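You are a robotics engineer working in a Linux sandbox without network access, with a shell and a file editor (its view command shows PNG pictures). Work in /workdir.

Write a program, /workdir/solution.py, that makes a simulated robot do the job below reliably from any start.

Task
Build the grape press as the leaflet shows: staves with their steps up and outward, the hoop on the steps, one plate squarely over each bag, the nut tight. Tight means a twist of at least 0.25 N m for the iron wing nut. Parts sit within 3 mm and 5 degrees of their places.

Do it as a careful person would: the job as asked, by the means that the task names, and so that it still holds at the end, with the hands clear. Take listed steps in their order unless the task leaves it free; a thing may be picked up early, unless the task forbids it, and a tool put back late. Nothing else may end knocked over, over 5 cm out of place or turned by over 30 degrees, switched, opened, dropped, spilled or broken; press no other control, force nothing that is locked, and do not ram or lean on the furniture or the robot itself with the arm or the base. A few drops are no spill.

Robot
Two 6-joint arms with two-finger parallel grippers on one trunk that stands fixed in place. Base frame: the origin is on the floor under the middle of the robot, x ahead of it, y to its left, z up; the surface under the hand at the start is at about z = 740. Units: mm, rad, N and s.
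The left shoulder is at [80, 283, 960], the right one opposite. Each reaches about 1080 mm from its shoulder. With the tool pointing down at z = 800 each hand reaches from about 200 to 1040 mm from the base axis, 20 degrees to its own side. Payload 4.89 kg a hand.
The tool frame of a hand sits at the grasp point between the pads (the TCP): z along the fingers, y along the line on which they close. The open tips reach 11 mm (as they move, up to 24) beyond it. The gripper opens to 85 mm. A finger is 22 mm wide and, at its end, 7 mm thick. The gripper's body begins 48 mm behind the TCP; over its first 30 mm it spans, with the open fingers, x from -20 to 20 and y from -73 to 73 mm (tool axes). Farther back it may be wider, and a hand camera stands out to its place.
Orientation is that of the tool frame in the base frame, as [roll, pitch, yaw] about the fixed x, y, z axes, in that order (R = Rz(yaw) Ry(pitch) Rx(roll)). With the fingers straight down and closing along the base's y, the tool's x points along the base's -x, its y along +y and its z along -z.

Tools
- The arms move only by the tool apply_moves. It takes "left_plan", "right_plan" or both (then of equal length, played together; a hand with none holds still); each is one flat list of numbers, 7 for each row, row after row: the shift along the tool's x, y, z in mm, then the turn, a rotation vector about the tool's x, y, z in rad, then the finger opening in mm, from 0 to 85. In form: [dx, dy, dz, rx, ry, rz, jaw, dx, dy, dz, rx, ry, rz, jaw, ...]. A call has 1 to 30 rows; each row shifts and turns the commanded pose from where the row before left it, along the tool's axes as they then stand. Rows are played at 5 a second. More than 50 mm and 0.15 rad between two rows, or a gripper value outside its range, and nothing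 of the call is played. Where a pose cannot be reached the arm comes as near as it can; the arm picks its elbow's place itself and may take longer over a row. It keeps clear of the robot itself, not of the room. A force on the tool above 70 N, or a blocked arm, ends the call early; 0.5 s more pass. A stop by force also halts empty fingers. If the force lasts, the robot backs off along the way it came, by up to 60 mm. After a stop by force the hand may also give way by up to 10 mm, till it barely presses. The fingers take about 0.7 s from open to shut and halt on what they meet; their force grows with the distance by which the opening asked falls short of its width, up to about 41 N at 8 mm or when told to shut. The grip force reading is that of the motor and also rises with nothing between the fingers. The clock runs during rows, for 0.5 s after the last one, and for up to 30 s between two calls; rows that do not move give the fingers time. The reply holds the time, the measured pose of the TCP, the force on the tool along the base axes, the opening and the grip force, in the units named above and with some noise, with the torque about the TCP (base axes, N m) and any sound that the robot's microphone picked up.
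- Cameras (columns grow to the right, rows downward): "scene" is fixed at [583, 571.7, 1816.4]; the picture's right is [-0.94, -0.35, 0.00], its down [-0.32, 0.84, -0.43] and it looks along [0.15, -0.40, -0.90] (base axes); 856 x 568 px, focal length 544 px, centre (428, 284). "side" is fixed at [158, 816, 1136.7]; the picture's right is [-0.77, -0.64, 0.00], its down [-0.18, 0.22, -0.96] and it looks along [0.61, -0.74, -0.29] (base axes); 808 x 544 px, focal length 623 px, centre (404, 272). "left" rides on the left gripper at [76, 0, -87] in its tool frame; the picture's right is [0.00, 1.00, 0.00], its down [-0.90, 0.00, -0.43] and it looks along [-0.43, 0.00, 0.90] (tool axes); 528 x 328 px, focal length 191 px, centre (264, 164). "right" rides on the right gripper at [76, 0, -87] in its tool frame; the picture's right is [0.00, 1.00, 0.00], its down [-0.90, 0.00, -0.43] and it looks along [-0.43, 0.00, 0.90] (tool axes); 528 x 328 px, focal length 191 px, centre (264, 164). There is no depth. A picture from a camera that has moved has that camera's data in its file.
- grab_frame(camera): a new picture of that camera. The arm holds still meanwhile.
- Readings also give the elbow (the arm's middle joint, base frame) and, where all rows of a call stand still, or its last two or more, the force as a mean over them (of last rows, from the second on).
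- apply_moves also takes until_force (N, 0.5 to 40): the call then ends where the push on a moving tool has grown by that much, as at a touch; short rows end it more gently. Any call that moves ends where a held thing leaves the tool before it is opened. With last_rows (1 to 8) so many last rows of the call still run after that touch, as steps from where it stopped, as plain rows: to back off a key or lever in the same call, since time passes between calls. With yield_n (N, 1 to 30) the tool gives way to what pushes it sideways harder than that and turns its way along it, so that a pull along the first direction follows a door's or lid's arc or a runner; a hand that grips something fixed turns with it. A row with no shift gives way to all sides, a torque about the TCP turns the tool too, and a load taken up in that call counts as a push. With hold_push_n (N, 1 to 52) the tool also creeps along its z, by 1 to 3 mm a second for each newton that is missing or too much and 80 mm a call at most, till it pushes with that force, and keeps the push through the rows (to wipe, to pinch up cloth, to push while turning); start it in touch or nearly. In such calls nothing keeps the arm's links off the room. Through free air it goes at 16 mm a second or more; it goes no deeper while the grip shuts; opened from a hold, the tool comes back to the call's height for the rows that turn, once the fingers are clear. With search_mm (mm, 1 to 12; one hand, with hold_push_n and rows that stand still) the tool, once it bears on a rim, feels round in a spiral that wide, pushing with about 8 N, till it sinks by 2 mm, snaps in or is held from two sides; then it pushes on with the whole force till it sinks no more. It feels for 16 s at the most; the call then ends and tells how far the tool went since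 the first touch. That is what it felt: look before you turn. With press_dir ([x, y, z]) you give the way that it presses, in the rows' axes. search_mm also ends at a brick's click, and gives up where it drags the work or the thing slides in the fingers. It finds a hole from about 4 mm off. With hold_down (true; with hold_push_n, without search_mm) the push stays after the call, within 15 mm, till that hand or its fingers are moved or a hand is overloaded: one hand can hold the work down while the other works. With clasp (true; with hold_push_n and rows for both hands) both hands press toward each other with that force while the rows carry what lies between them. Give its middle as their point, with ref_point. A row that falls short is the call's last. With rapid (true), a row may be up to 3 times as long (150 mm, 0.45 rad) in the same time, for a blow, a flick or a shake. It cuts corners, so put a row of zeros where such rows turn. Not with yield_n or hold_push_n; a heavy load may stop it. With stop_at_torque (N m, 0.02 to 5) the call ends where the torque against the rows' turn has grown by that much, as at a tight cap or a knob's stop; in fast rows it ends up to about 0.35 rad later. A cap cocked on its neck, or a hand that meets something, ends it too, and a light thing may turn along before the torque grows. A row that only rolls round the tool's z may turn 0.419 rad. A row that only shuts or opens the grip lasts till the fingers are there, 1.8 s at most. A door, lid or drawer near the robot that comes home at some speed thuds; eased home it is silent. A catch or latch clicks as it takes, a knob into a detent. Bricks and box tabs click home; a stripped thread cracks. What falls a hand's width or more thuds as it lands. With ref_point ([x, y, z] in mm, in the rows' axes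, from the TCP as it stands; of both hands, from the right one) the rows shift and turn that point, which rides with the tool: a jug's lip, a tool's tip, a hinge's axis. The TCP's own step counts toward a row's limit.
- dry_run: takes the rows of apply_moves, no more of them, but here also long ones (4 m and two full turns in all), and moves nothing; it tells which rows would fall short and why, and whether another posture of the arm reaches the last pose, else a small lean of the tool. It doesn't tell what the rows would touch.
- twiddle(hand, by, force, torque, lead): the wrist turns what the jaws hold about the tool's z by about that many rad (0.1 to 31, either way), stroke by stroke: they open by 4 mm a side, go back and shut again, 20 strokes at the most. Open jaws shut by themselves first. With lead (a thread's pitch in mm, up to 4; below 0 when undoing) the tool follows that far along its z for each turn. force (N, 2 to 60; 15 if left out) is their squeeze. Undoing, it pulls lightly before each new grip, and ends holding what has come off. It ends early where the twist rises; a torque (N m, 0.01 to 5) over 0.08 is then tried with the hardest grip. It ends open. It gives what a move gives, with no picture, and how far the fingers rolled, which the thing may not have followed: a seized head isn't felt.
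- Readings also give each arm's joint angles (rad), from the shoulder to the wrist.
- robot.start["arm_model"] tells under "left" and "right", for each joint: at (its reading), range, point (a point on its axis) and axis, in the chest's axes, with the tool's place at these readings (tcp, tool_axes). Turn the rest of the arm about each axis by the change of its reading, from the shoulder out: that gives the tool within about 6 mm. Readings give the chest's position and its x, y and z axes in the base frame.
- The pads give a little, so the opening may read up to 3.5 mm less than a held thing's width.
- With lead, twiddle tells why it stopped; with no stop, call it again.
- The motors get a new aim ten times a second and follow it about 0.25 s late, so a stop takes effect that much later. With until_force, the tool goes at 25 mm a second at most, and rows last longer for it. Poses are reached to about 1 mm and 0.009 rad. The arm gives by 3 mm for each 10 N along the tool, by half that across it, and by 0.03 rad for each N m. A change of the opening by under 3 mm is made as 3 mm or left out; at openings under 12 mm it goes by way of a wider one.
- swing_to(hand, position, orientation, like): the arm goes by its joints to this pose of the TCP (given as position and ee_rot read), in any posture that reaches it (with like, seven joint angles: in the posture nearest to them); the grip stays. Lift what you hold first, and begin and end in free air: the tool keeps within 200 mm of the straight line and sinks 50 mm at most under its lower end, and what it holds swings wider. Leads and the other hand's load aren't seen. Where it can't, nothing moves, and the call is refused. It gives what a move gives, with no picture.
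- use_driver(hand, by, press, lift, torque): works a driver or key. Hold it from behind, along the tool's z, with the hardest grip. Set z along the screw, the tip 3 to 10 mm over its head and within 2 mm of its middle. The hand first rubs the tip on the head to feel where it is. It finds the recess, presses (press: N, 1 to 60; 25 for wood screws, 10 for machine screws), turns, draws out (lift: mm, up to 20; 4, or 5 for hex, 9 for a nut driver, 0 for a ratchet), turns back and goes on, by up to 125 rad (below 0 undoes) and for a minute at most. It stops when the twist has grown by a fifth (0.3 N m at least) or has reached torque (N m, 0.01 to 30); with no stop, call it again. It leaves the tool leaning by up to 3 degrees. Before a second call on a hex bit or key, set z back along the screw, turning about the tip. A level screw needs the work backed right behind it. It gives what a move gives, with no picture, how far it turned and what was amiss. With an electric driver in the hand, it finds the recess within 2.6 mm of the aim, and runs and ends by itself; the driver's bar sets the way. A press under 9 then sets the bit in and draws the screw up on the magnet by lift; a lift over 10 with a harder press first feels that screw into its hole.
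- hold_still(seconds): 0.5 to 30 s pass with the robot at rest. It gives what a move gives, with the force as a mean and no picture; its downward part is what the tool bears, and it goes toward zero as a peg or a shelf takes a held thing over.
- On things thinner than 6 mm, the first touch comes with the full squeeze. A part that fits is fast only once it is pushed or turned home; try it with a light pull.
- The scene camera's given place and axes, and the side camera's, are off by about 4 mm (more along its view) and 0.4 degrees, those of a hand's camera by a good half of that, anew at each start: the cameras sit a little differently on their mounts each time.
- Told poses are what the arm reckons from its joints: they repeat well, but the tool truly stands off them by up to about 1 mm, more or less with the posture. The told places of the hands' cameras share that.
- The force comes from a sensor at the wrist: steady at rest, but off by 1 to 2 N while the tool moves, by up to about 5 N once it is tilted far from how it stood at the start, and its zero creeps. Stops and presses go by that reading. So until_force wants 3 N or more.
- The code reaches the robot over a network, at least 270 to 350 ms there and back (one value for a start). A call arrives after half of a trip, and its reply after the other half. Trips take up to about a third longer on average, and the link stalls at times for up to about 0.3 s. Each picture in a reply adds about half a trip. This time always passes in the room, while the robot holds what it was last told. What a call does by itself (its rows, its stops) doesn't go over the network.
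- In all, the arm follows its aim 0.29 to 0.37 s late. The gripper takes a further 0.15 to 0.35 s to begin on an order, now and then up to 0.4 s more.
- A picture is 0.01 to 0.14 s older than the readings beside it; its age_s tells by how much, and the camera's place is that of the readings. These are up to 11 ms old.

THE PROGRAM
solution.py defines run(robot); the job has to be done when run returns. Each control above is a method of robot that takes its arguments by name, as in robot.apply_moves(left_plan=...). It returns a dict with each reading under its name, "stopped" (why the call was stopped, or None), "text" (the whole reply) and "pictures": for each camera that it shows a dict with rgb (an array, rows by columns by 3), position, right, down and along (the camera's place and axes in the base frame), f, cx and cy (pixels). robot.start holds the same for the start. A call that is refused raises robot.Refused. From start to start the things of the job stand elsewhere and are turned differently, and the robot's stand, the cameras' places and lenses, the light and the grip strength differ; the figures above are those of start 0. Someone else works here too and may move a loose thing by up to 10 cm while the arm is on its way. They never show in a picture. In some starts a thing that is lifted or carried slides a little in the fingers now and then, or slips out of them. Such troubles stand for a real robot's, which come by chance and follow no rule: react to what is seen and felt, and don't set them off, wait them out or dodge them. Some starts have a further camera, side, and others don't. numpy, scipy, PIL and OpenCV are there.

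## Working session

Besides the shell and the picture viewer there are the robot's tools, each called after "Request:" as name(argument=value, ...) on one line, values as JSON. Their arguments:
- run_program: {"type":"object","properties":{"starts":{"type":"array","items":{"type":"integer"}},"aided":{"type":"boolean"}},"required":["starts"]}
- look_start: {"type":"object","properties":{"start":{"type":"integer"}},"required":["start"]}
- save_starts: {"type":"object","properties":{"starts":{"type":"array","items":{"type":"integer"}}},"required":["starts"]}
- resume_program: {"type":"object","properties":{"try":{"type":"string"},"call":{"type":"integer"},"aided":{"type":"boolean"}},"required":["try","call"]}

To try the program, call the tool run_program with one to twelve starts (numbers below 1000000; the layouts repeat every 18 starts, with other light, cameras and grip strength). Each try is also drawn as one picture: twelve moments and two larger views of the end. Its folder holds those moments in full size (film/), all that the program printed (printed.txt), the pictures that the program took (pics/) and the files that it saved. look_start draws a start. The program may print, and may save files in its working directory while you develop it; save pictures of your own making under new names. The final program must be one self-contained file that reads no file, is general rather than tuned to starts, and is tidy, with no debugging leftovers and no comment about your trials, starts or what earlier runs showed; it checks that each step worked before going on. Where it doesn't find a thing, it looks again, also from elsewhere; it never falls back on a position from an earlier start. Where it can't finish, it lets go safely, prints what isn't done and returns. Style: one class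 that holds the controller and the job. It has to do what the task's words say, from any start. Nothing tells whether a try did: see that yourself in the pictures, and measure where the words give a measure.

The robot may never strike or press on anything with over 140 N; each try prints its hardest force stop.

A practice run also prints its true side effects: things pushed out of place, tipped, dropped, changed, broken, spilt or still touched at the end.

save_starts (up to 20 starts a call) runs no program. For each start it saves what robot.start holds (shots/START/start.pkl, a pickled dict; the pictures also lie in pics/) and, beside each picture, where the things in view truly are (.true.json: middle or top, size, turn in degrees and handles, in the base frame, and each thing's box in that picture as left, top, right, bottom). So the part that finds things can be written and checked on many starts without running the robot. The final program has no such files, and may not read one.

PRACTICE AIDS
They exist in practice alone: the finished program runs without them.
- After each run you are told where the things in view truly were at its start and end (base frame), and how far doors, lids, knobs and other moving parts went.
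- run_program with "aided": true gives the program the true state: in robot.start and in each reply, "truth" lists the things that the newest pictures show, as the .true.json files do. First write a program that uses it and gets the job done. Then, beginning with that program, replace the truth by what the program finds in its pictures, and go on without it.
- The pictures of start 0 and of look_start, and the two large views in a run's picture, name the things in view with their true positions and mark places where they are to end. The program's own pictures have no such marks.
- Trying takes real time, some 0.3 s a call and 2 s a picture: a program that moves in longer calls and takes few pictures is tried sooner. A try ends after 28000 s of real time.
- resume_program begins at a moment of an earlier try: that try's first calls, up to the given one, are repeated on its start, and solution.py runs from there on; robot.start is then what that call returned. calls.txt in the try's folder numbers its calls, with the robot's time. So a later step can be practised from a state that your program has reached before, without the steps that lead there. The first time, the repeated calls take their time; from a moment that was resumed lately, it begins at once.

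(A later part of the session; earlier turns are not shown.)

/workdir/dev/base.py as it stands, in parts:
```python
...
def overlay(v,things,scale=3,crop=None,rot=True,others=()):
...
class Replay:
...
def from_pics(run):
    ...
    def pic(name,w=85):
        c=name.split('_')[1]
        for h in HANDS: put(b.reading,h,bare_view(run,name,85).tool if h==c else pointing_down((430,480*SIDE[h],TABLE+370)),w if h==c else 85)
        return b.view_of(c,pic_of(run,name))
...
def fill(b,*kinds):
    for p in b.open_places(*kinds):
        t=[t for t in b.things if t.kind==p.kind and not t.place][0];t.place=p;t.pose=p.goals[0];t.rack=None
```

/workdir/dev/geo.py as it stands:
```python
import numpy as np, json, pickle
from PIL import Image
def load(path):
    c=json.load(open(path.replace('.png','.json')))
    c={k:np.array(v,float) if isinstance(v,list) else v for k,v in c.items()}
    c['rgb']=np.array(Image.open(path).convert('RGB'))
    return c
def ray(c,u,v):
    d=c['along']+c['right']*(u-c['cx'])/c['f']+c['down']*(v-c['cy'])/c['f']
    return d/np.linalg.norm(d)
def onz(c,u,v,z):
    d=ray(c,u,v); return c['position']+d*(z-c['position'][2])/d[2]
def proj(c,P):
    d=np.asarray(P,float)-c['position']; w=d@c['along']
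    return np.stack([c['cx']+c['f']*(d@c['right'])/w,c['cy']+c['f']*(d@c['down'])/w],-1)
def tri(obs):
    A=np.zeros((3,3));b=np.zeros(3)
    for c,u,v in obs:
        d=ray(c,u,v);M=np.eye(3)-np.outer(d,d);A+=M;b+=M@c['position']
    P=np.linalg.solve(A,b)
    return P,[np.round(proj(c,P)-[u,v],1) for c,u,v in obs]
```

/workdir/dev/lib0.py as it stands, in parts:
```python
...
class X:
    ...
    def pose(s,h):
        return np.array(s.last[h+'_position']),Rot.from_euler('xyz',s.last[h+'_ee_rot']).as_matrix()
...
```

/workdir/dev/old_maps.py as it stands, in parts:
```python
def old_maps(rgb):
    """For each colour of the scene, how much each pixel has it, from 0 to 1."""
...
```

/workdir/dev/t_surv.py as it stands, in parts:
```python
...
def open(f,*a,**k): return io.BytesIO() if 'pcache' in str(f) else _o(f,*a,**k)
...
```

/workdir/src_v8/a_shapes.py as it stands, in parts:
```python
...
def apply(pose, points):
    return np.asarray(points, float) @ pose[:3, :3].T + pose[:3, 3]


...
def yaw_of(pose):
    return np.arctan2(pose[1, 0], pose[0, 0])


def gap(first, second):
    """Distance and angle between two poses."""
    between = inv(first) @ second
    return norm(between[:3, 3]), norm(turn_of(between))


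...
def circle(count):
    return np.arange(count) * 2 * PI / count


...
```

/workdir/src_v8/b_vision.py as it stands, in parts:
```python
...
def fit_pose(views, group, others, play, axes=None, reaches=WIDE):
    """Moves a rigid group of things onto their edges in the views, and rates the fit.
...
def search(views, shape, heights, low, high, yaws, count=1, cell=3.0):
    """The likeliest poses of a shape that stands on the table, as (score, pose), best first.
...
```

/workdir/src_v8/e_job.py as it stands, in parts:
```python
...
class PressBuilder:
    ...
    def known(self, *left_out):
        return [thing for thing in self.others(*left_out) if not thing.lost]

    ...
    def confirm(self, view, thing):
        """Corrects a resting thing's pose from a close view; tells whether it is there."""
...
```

View /workdir/dev/o_ends.png

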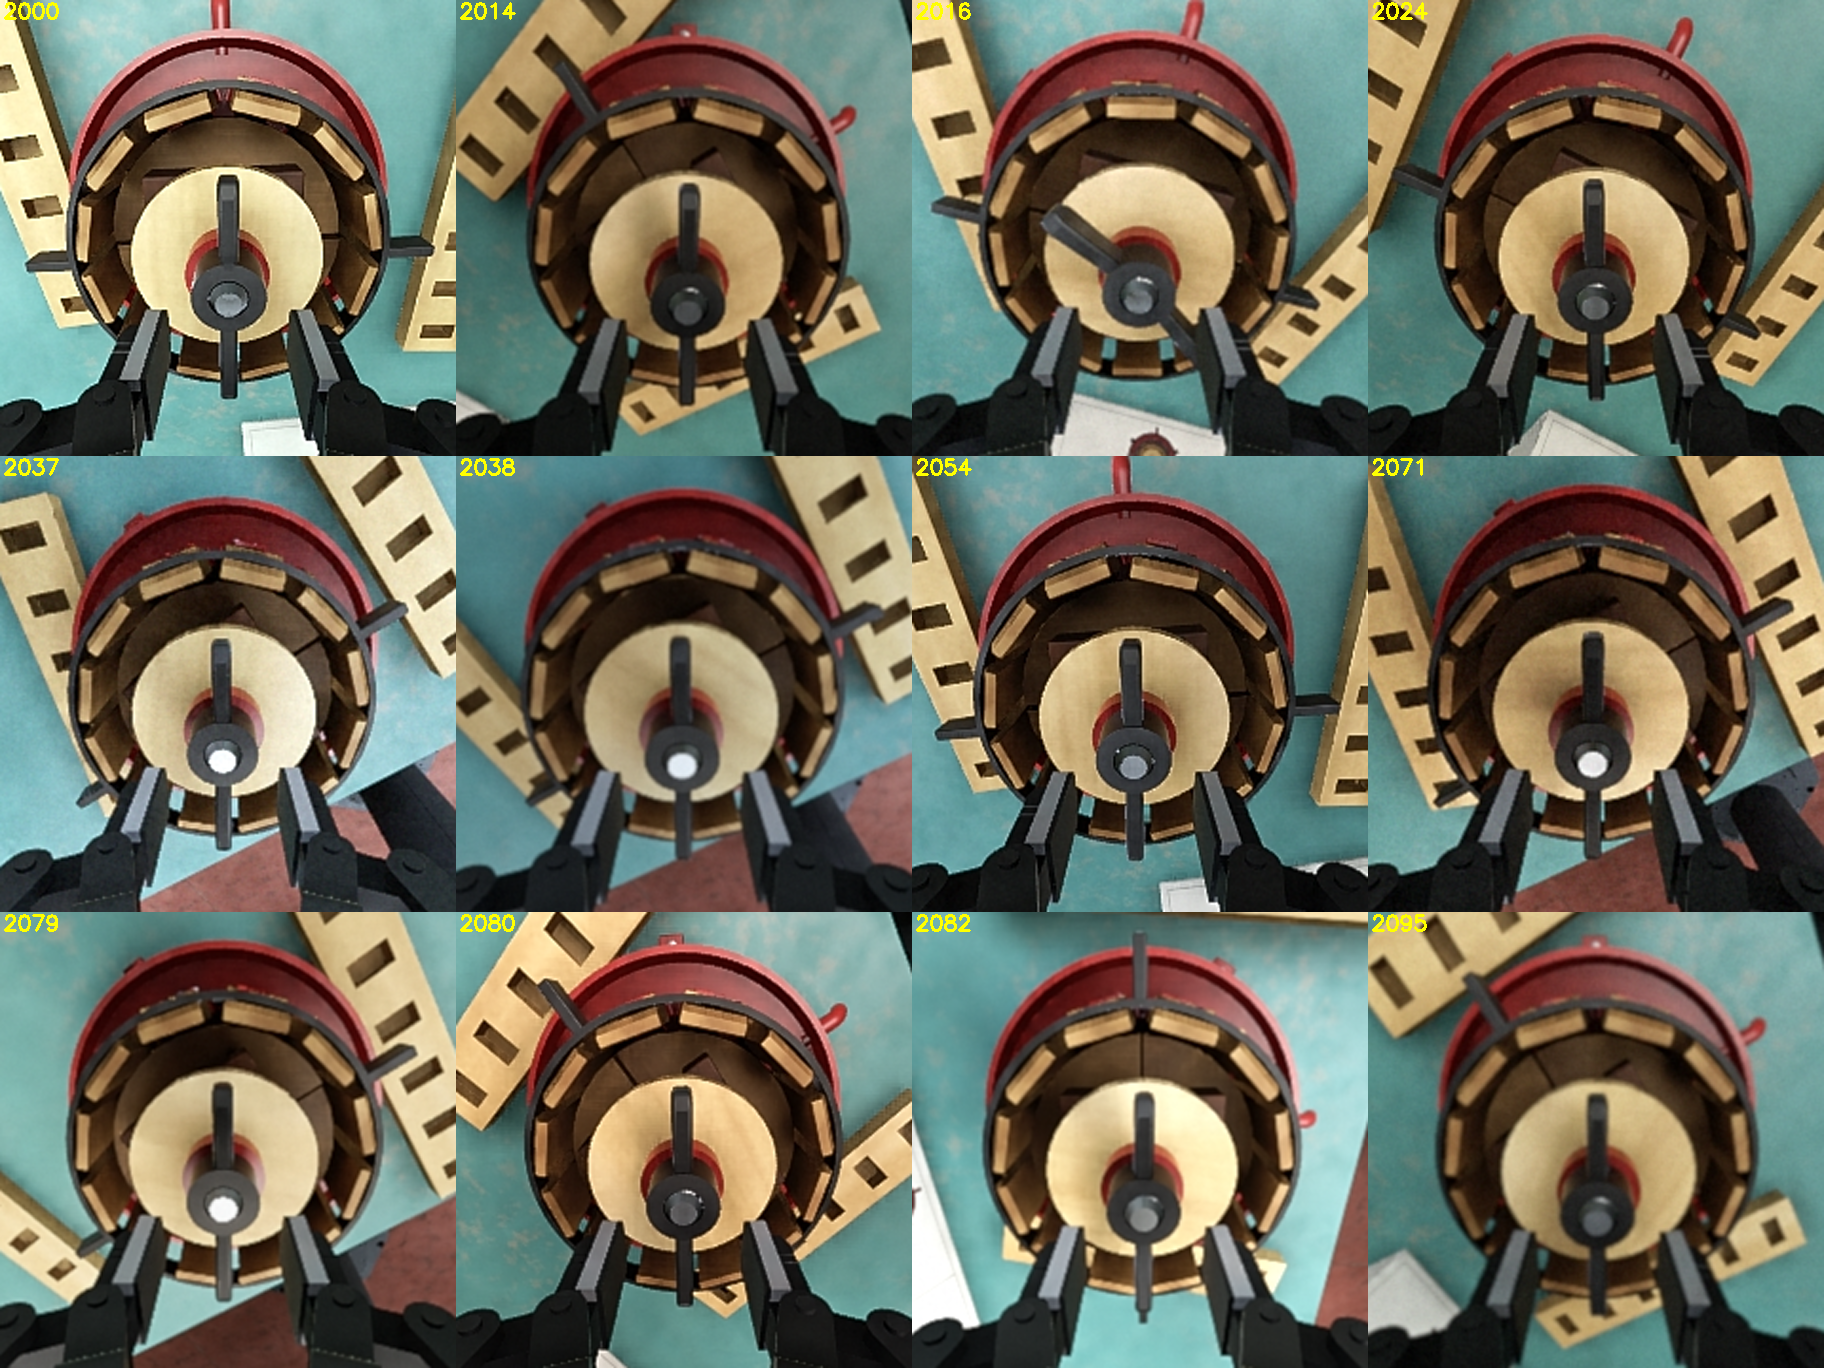

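```bash
cd /workdir && tail -42 runs/040_start2016/calls.txt | awk '{printf "%s %s %s; ", $1,$2,substr($4,1,5)}'; cat > dev/t_v.py <<'EOF'
import glob,cv2,numpy as np,os
ims=[]
fs=sorted(glob.glob('/workdir/runs/040_start2016/pics/*.png'),key=lambda f:int(os.path.basename(f).split('_')[0]))[-4:]
fs+=[f'/workdir/runs/040_start2038/pics/{n}.png' for n in('316_left','319_right','329_left','336_left','340_left','346_right','350_right','356_left')]
for f in fs:
    im=cv2.resize(cv2.imread(f)[10:290,124:404],None,fx=1.6,fy=1.6,interpolation=cv2.INTER_CUBIC);cv2.putText(im,f[-23:-4].replace('pics/',''),(3,18),0,0.6,(0,255,255),2);ims.append(im)
cv2.imwrite('/workdir/dev/o_a.png',np.vstack([np.hstack(ims[i:i+4]) for i in range(0,len(ims),4)]))
EOF
python dev/t_v.py
```

```text
463 1098.4 apply; 464 1098.7 grab_; 465 1100.5 apply; 466 1102.8 apply; 467 1104.3 apply; 468 1111.8 apply; 469 1114.2 apply; 470 1116.0 apply; 471 1123.0 apply; 472 1123.3 grab_; 473 1125.3 apply; 474 1127.6 apply; 475 1129.0 apply; 476 1136.5 apply; 477 1139.0 apply; 478 1140.8 apply; 479 1147.8 apply; 480 1148.1 grab_; 481 1149.9 apply; 482 1152.2 apply; 483 1154.3 apply; 484 1155.9 apply; 485 1157.1 apply; 486 1158.4 apply; 487 1159.7 apply; 488 1161.0 apply; 489 1162.3 apply; 490 1163.6 apply; 491 1164.8 apply; 492 1166.1 apply; 493 1167.4 apply; 494 1168.7 apply; 495 1169.9 apply; 496 1171.2 apply; 497 1172.5 apply; 498 1173.8 apply; 499 1175.1 apply; 500 1176.6 apply; 501 1178.5 apply; 502 1180.1 apply; 503 1180.4 grab_; 504 1186.0 apply; 
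```

View /workdir/dev/o_a.png

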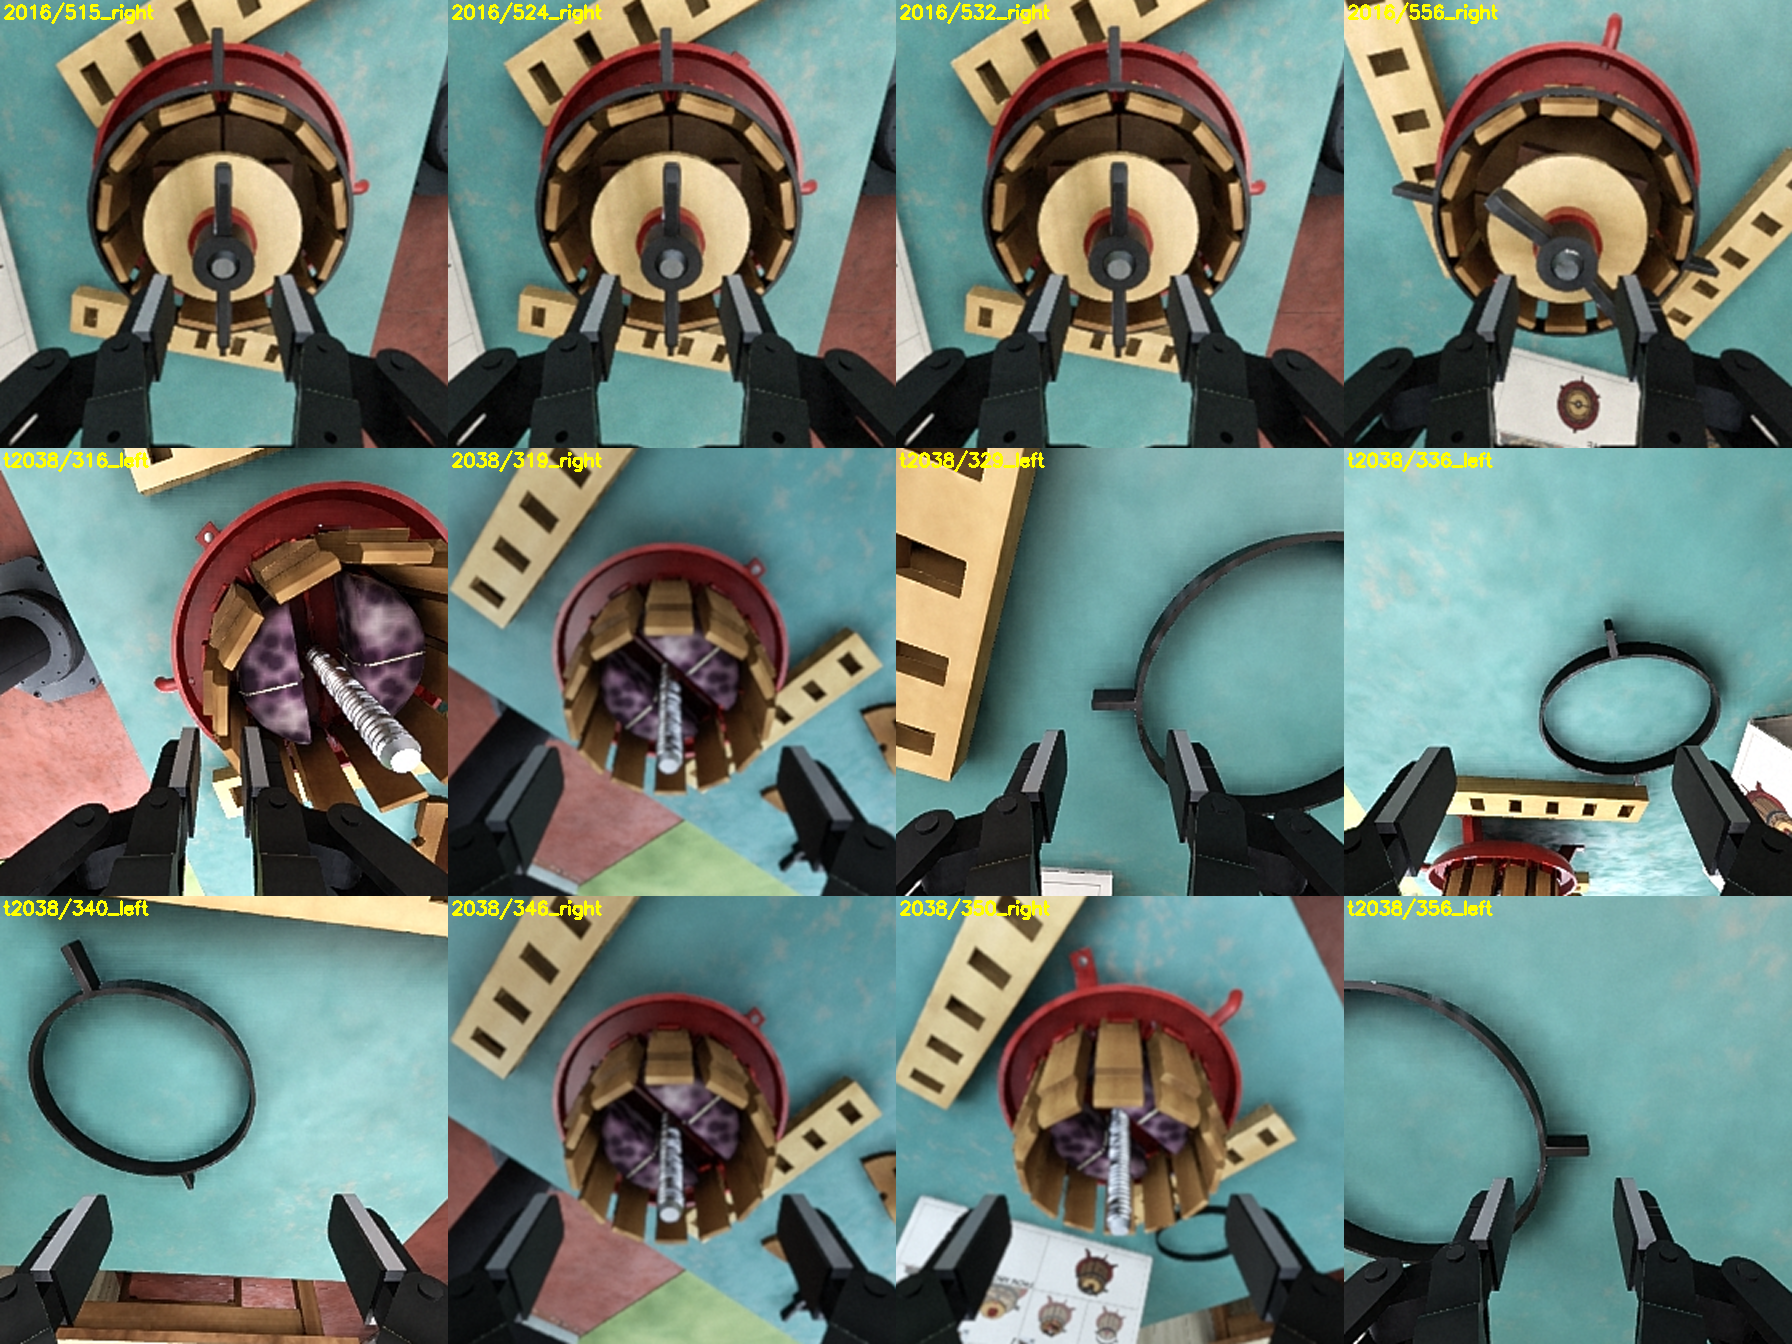

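```bash
cd /workdir && cat > dev/t_h2038.py <<'EOF'
exec(open('/workdir/dev/base.py').read());exec(open('/workdir/dev/old_maps.py').read())
run='040_start2038';b=from_pics(run);fill(b,'bag','stave')
h=[t for t in b.things if t.kind=='hoop'][0];p0=h.pose;print('survey',p0[:3,3],np.degrees(yaw_of(p0)))
ims=[]
for fn in(old_maps,colour_maps):
    colour_maps=fn;v=b.pic('329_left',36);h.pose=p0;b.confirm(v,h);print(fn.__name__,h.pose[:3,3],np.degrees(yaw_of(h.pose)),'in tool',apply(inv(v.tool),apply(h.pose,[(0,106,16),(0,79.4,16),(0,-106,16),(0,-79.4,16)])).round(1).tolist())
    ims.append(overlay(v,[h],3,(200,30,460,260),rot=False))
vs=[b.pic(n+'_left') for n in('336','338','340','342')];print(fit_pose(vs,[h],b.known(h),(4,4,0,0,0,0.1)).share,h.pose[:3,3],np.degrees(yaw_of(h.pose)))
cv2.imwrite('/workdir/dev/o_a.png',np.hstack(ims)[...,::-1])
EOF
python dev/t_h2038.py | tail -6; grep -n "hoop" src/d_grips.py | head; awk '$1>=294 && $1<=308' runs/040_start2038/calls.txt | tr '\n' ';'; python - <<'EOF'
import json
for n in ('329_left','336_left'): print(json.load(open(f'/workdir/runs/040_start2038/pics/{n}.json')))
EOF
```

```text
survey [759.03 357.82 740.  ] 22.864372381026467
confirm hoop 0.93 [0.55 0.  ]
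old_maps [759.02 358.37 740.  ] 23.070760736594405 in tool [[-0.6, 198.0, 63.2], [-0.6, 171.4, 63.1], [-1.0, -13.9, 62.1], [-1.0, 12.7, 62.3]]
confirm hoop 0.92 [0.56 0.  ]
colour_maps [759.02 358.38 740.  ] 23.07032624346044 in tool [[-0.6, 198.1, 63.2], [-0.6, 171.5, 63.1], [-1.0, -13.9, 62.1], [-1.0, 12.7, 62.3]]
0.053023825125845844 [756.41 348.47 740.  ] 17.740549340071823
6:# The hoop slides down its last bit by itself, as the inner finger stays over the staves.
17:    "hoop": Record(count=1, cuts=(3, 13), yaws=circle(72)[:36], merit=1.0, sag=40),
21:ORDER = ("bag", "stave", "hoop", "plate", "block", "nut")
48:    short = HOOP_SLIDE if kind == "hoop" else 0
134:    if kind == "hoop":
135:        # Across wall and lug, so that the hoop's weight can't turn it between the pads.
176:        "hoop": [(5, "x", [(0, 95.5, 8)], (0, PI)), (3, "x", [(80.9, 0, 8)], circle(24)),
197:    height, yaws = {"hoop": (FLOOR + STEP, (0, PI)), "block": (plate_rest + PLATE_TOP, circle(12)),
294 701.0 s grab_frame;295 705.6 s apply_moves;296 706.0 s grab_frame;297 710.0 s apply_moves;298 710.3 s grab_frame;299 739.0 s apply_moves;300 744.7 s apply_moves;301 745.0 s grab_frame;302 749.5 s apply_moves;303 749.9 s grab_frame;304 754.4 s apply_moves;305 754.7 s grab_frame;306 759.3 s apply_moves;307 759.6 s grab_frame;308 781.5 s apply_moves;{'position': [724.3, 242.9, 905.1], 'right': [-0.39, 0.9208, 0.0049], 'down': [0.8316, 0.3499, 0.4313], 'along': [0.3954, 0.1723, -0.9022], 'f': 191.3, 'cx': 264.0, 'cy': 164.0, 'age_s': 0.02}
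{'position': [739.9, 533.8, 948.5], 'right': [0.9942, 0.1079, 0.002], 'down': [0.0781, -0.7311, 0.6778], 'along': [0.0746, -0.6737, -0.7352], 'f': 191.3, 'cx': 264.0, 'cy': 164.0, 'age_s': 0.047}
```

View /workdir/dev/o_a.png

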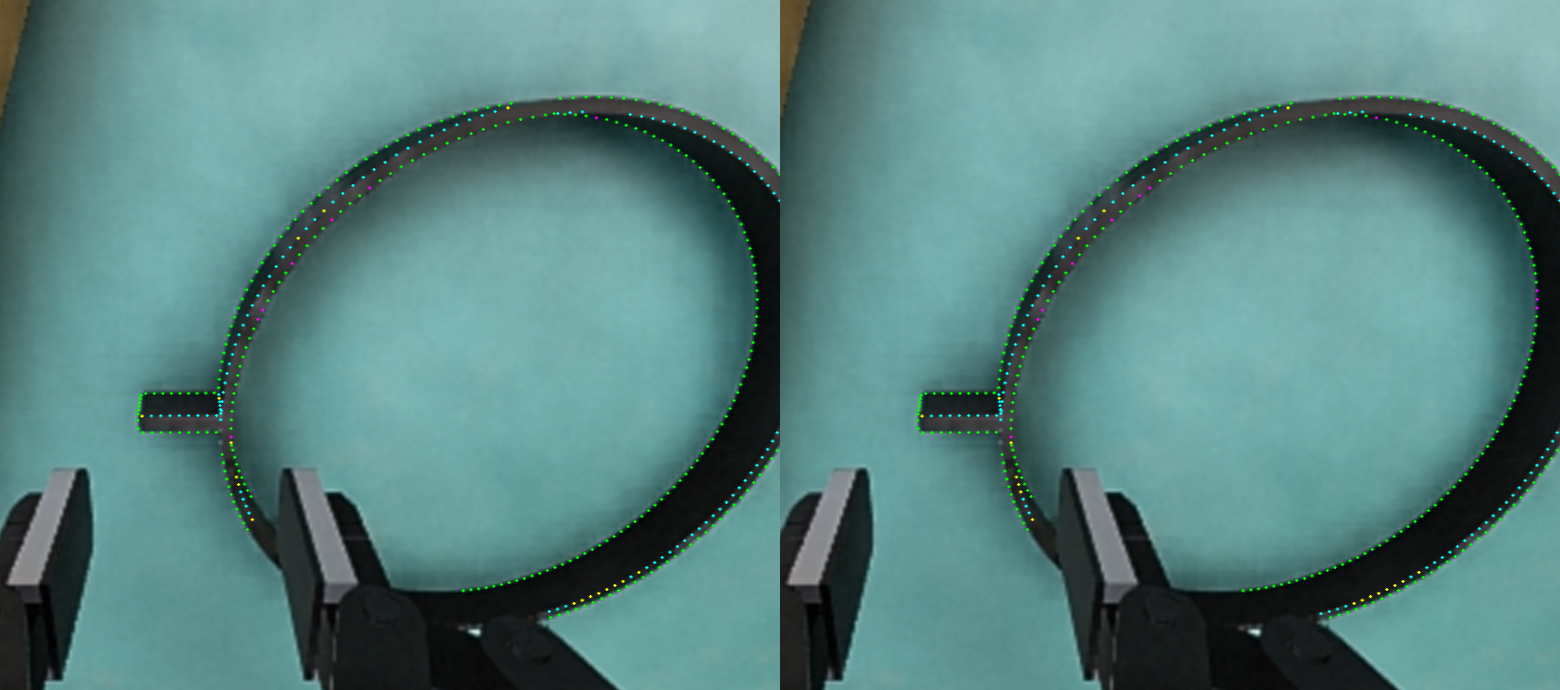

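```bash
cd /workdir && cat > dev/t_h2038b.py <<'EOF'
exec(open('/workdir/dev/base.py').read())
run='040_start2038';b=from_pics(run);fill(b,'bag','stave')
h=[t for t in b.things if t.kind=='hoop'][0];p0=h.pose
vs=[b.pic(n+'_left') for n in('336','338','340','342')]
s,h.pose=search(vs,h.shape,(3,13),p0[:2,3]-200,p0[:2,3]+200,circle(72)[:36])[0]
print(fit_pose(vs,[h],b.known(h),(4,4,0,0,0,0.1)).share,h.pose[:3,3],np.degrees(yaw_of(h.pose)),'moved',gap(p0,h.pose))
EOF
python dev/t_h2038b.py | tail -1
cat > solution.py <<'EOF'
import numpy as np
def run(robot):
    def show(tag,r): print(tag,np.round(r['right_wrist_torque'],2),np.round(r['right_force'],1),round(r['right_gripper_width'],1),np.round(r['right_position'],1),round(r['right_joint angles'][-1],3))
    show('after the last turning step',robot.start)
    show('held still',robot.hold_still(seconds=1))
    show('turned back 0.3',robot.apply_moves(right_plan=[0,0,0,0,0,-0.1,42]*3+[0,0,0,0,0,0,42]*3))
EOF
```

```text
0.949831300077748 [819.97 324.64 740.  ] 20.267317157323248 moved (np.float64(69.39003514255437), np.float64(0.04532716450973903))
```

Request:
resume_program(try="040_start2016", call=499)

```text
start 2016: the program ran to its end; ended at 1179 s after 2 calls; force stops 0; side effects: none; picture: runs/041_start2016/film.png
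truly, at the start (base frame, mm): stave middle [689.0, 220.0, 796.0], turned 165.0 degrees; stave middle [733.0, 208.0, 796.0], turned 165.0 degrees; stave middle [778.0, 196.0, 796.0], turned 165.0 degrees; stave middle [822.0, 183.0, 796.0], turned 165.0 degrees; stave middle [867.0, 171.0, 796.0], turned 165.0 degrees; stave middle [911.0, 159.0, 796.0], turned 165.0 degrees; stave middle [650.0, -191.0, 796.0], turned -154.0 degrees; stave middle [691.0, -170.0, 796.0], turned -154.0 degrees; stave middle [732.0, -150.0, 796.0], turned -154.0 degrees; stave middle [774.0, -129.0, 796.0], turned -154.0 degrees; stave middle [815.0, -109.0, 796.0], turned -154.0 degrees; stave middle [856.0, -88.0, 796.0], turned -154.0 degrees; iron hoop middle [768.0, 419.0, 748.0], turned -21.0 degrees; grape bag middle [587.0, 307.0, 765.0], turned 79.0 degrees; half plate middle [878.0, -325.0, 759.0], turned -21.0 degrees; grape bag middle [656.0, -400.0, 765.0], turned -96.0 degrees
truly, at the end (base frame, mm): stave middle [731.0, 73.0, 835.0], turned 105.0 degrees; stave middle [697.0, 53.0, 835.0], turned 135.0 degrees; stave middle [804.0, 53.0, 835.0], turned 44.0 degrees; stave middle [770.0, 73.0, 835.0], turned 74.0 degrees; stave middle [677.0, -19.0, 835.0], turned -166.0 degrees; stave middle [677.0, 19.0, 835.0], turned 165.0 degrees; stave middle [769.0, -74.0, 835.0], turned -75.0 degrees; stave middle [730.0, -74.0, 835.0], turned -105.0 degrees; stave middle [696.0, -54.0, 835.0], turned -135.0 degrees; stave middle [824.0, -20.0, 835.0], turned -15.0 degrees; stave middle [824.0, 19.0, 835.0], turned 15.0 degrees; stave middle [804.0, -54.0, 835.0], turned -45.0 degrees; iron hoop middle [752.0, -1.0, 872.0], turned -90.0 degrees; grape bag middle [711.0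, -1.0, 810.0], turned 89.0 degrees; half plate middle [784.0, 0.0, 854.0], turned -90.0 degrees; grape bag middle [790.0, 0.0, 810.0], turned -90.0 degrees
after the last turning step [ 0.01 -0.34  0.58] [-1.9 -0.3 -0.4] 31.1 [ 7.500e+02 -2.000e-01  9.295e+02] 0.112
held still [ 0.39 -0.36  0.51] [-1.9 -0.5 -0.6] 31.1 [ 7.499e+02 -2.000e-01  9.295e+02] 0.117
turned back 0.3 [-0.06 -0.31  0.03] [-2.3  0.6 -1.1] 42.2 [ 7.500e+02 -2.000e-01  9.295e+02] -0.171
```

```bash
cd /workdir && cp dev/solution_035.py solution.py && python dev/lint.py
```

```text
undefined set()
unused {'_', '__init__', 'run'}
unread fields set()
```

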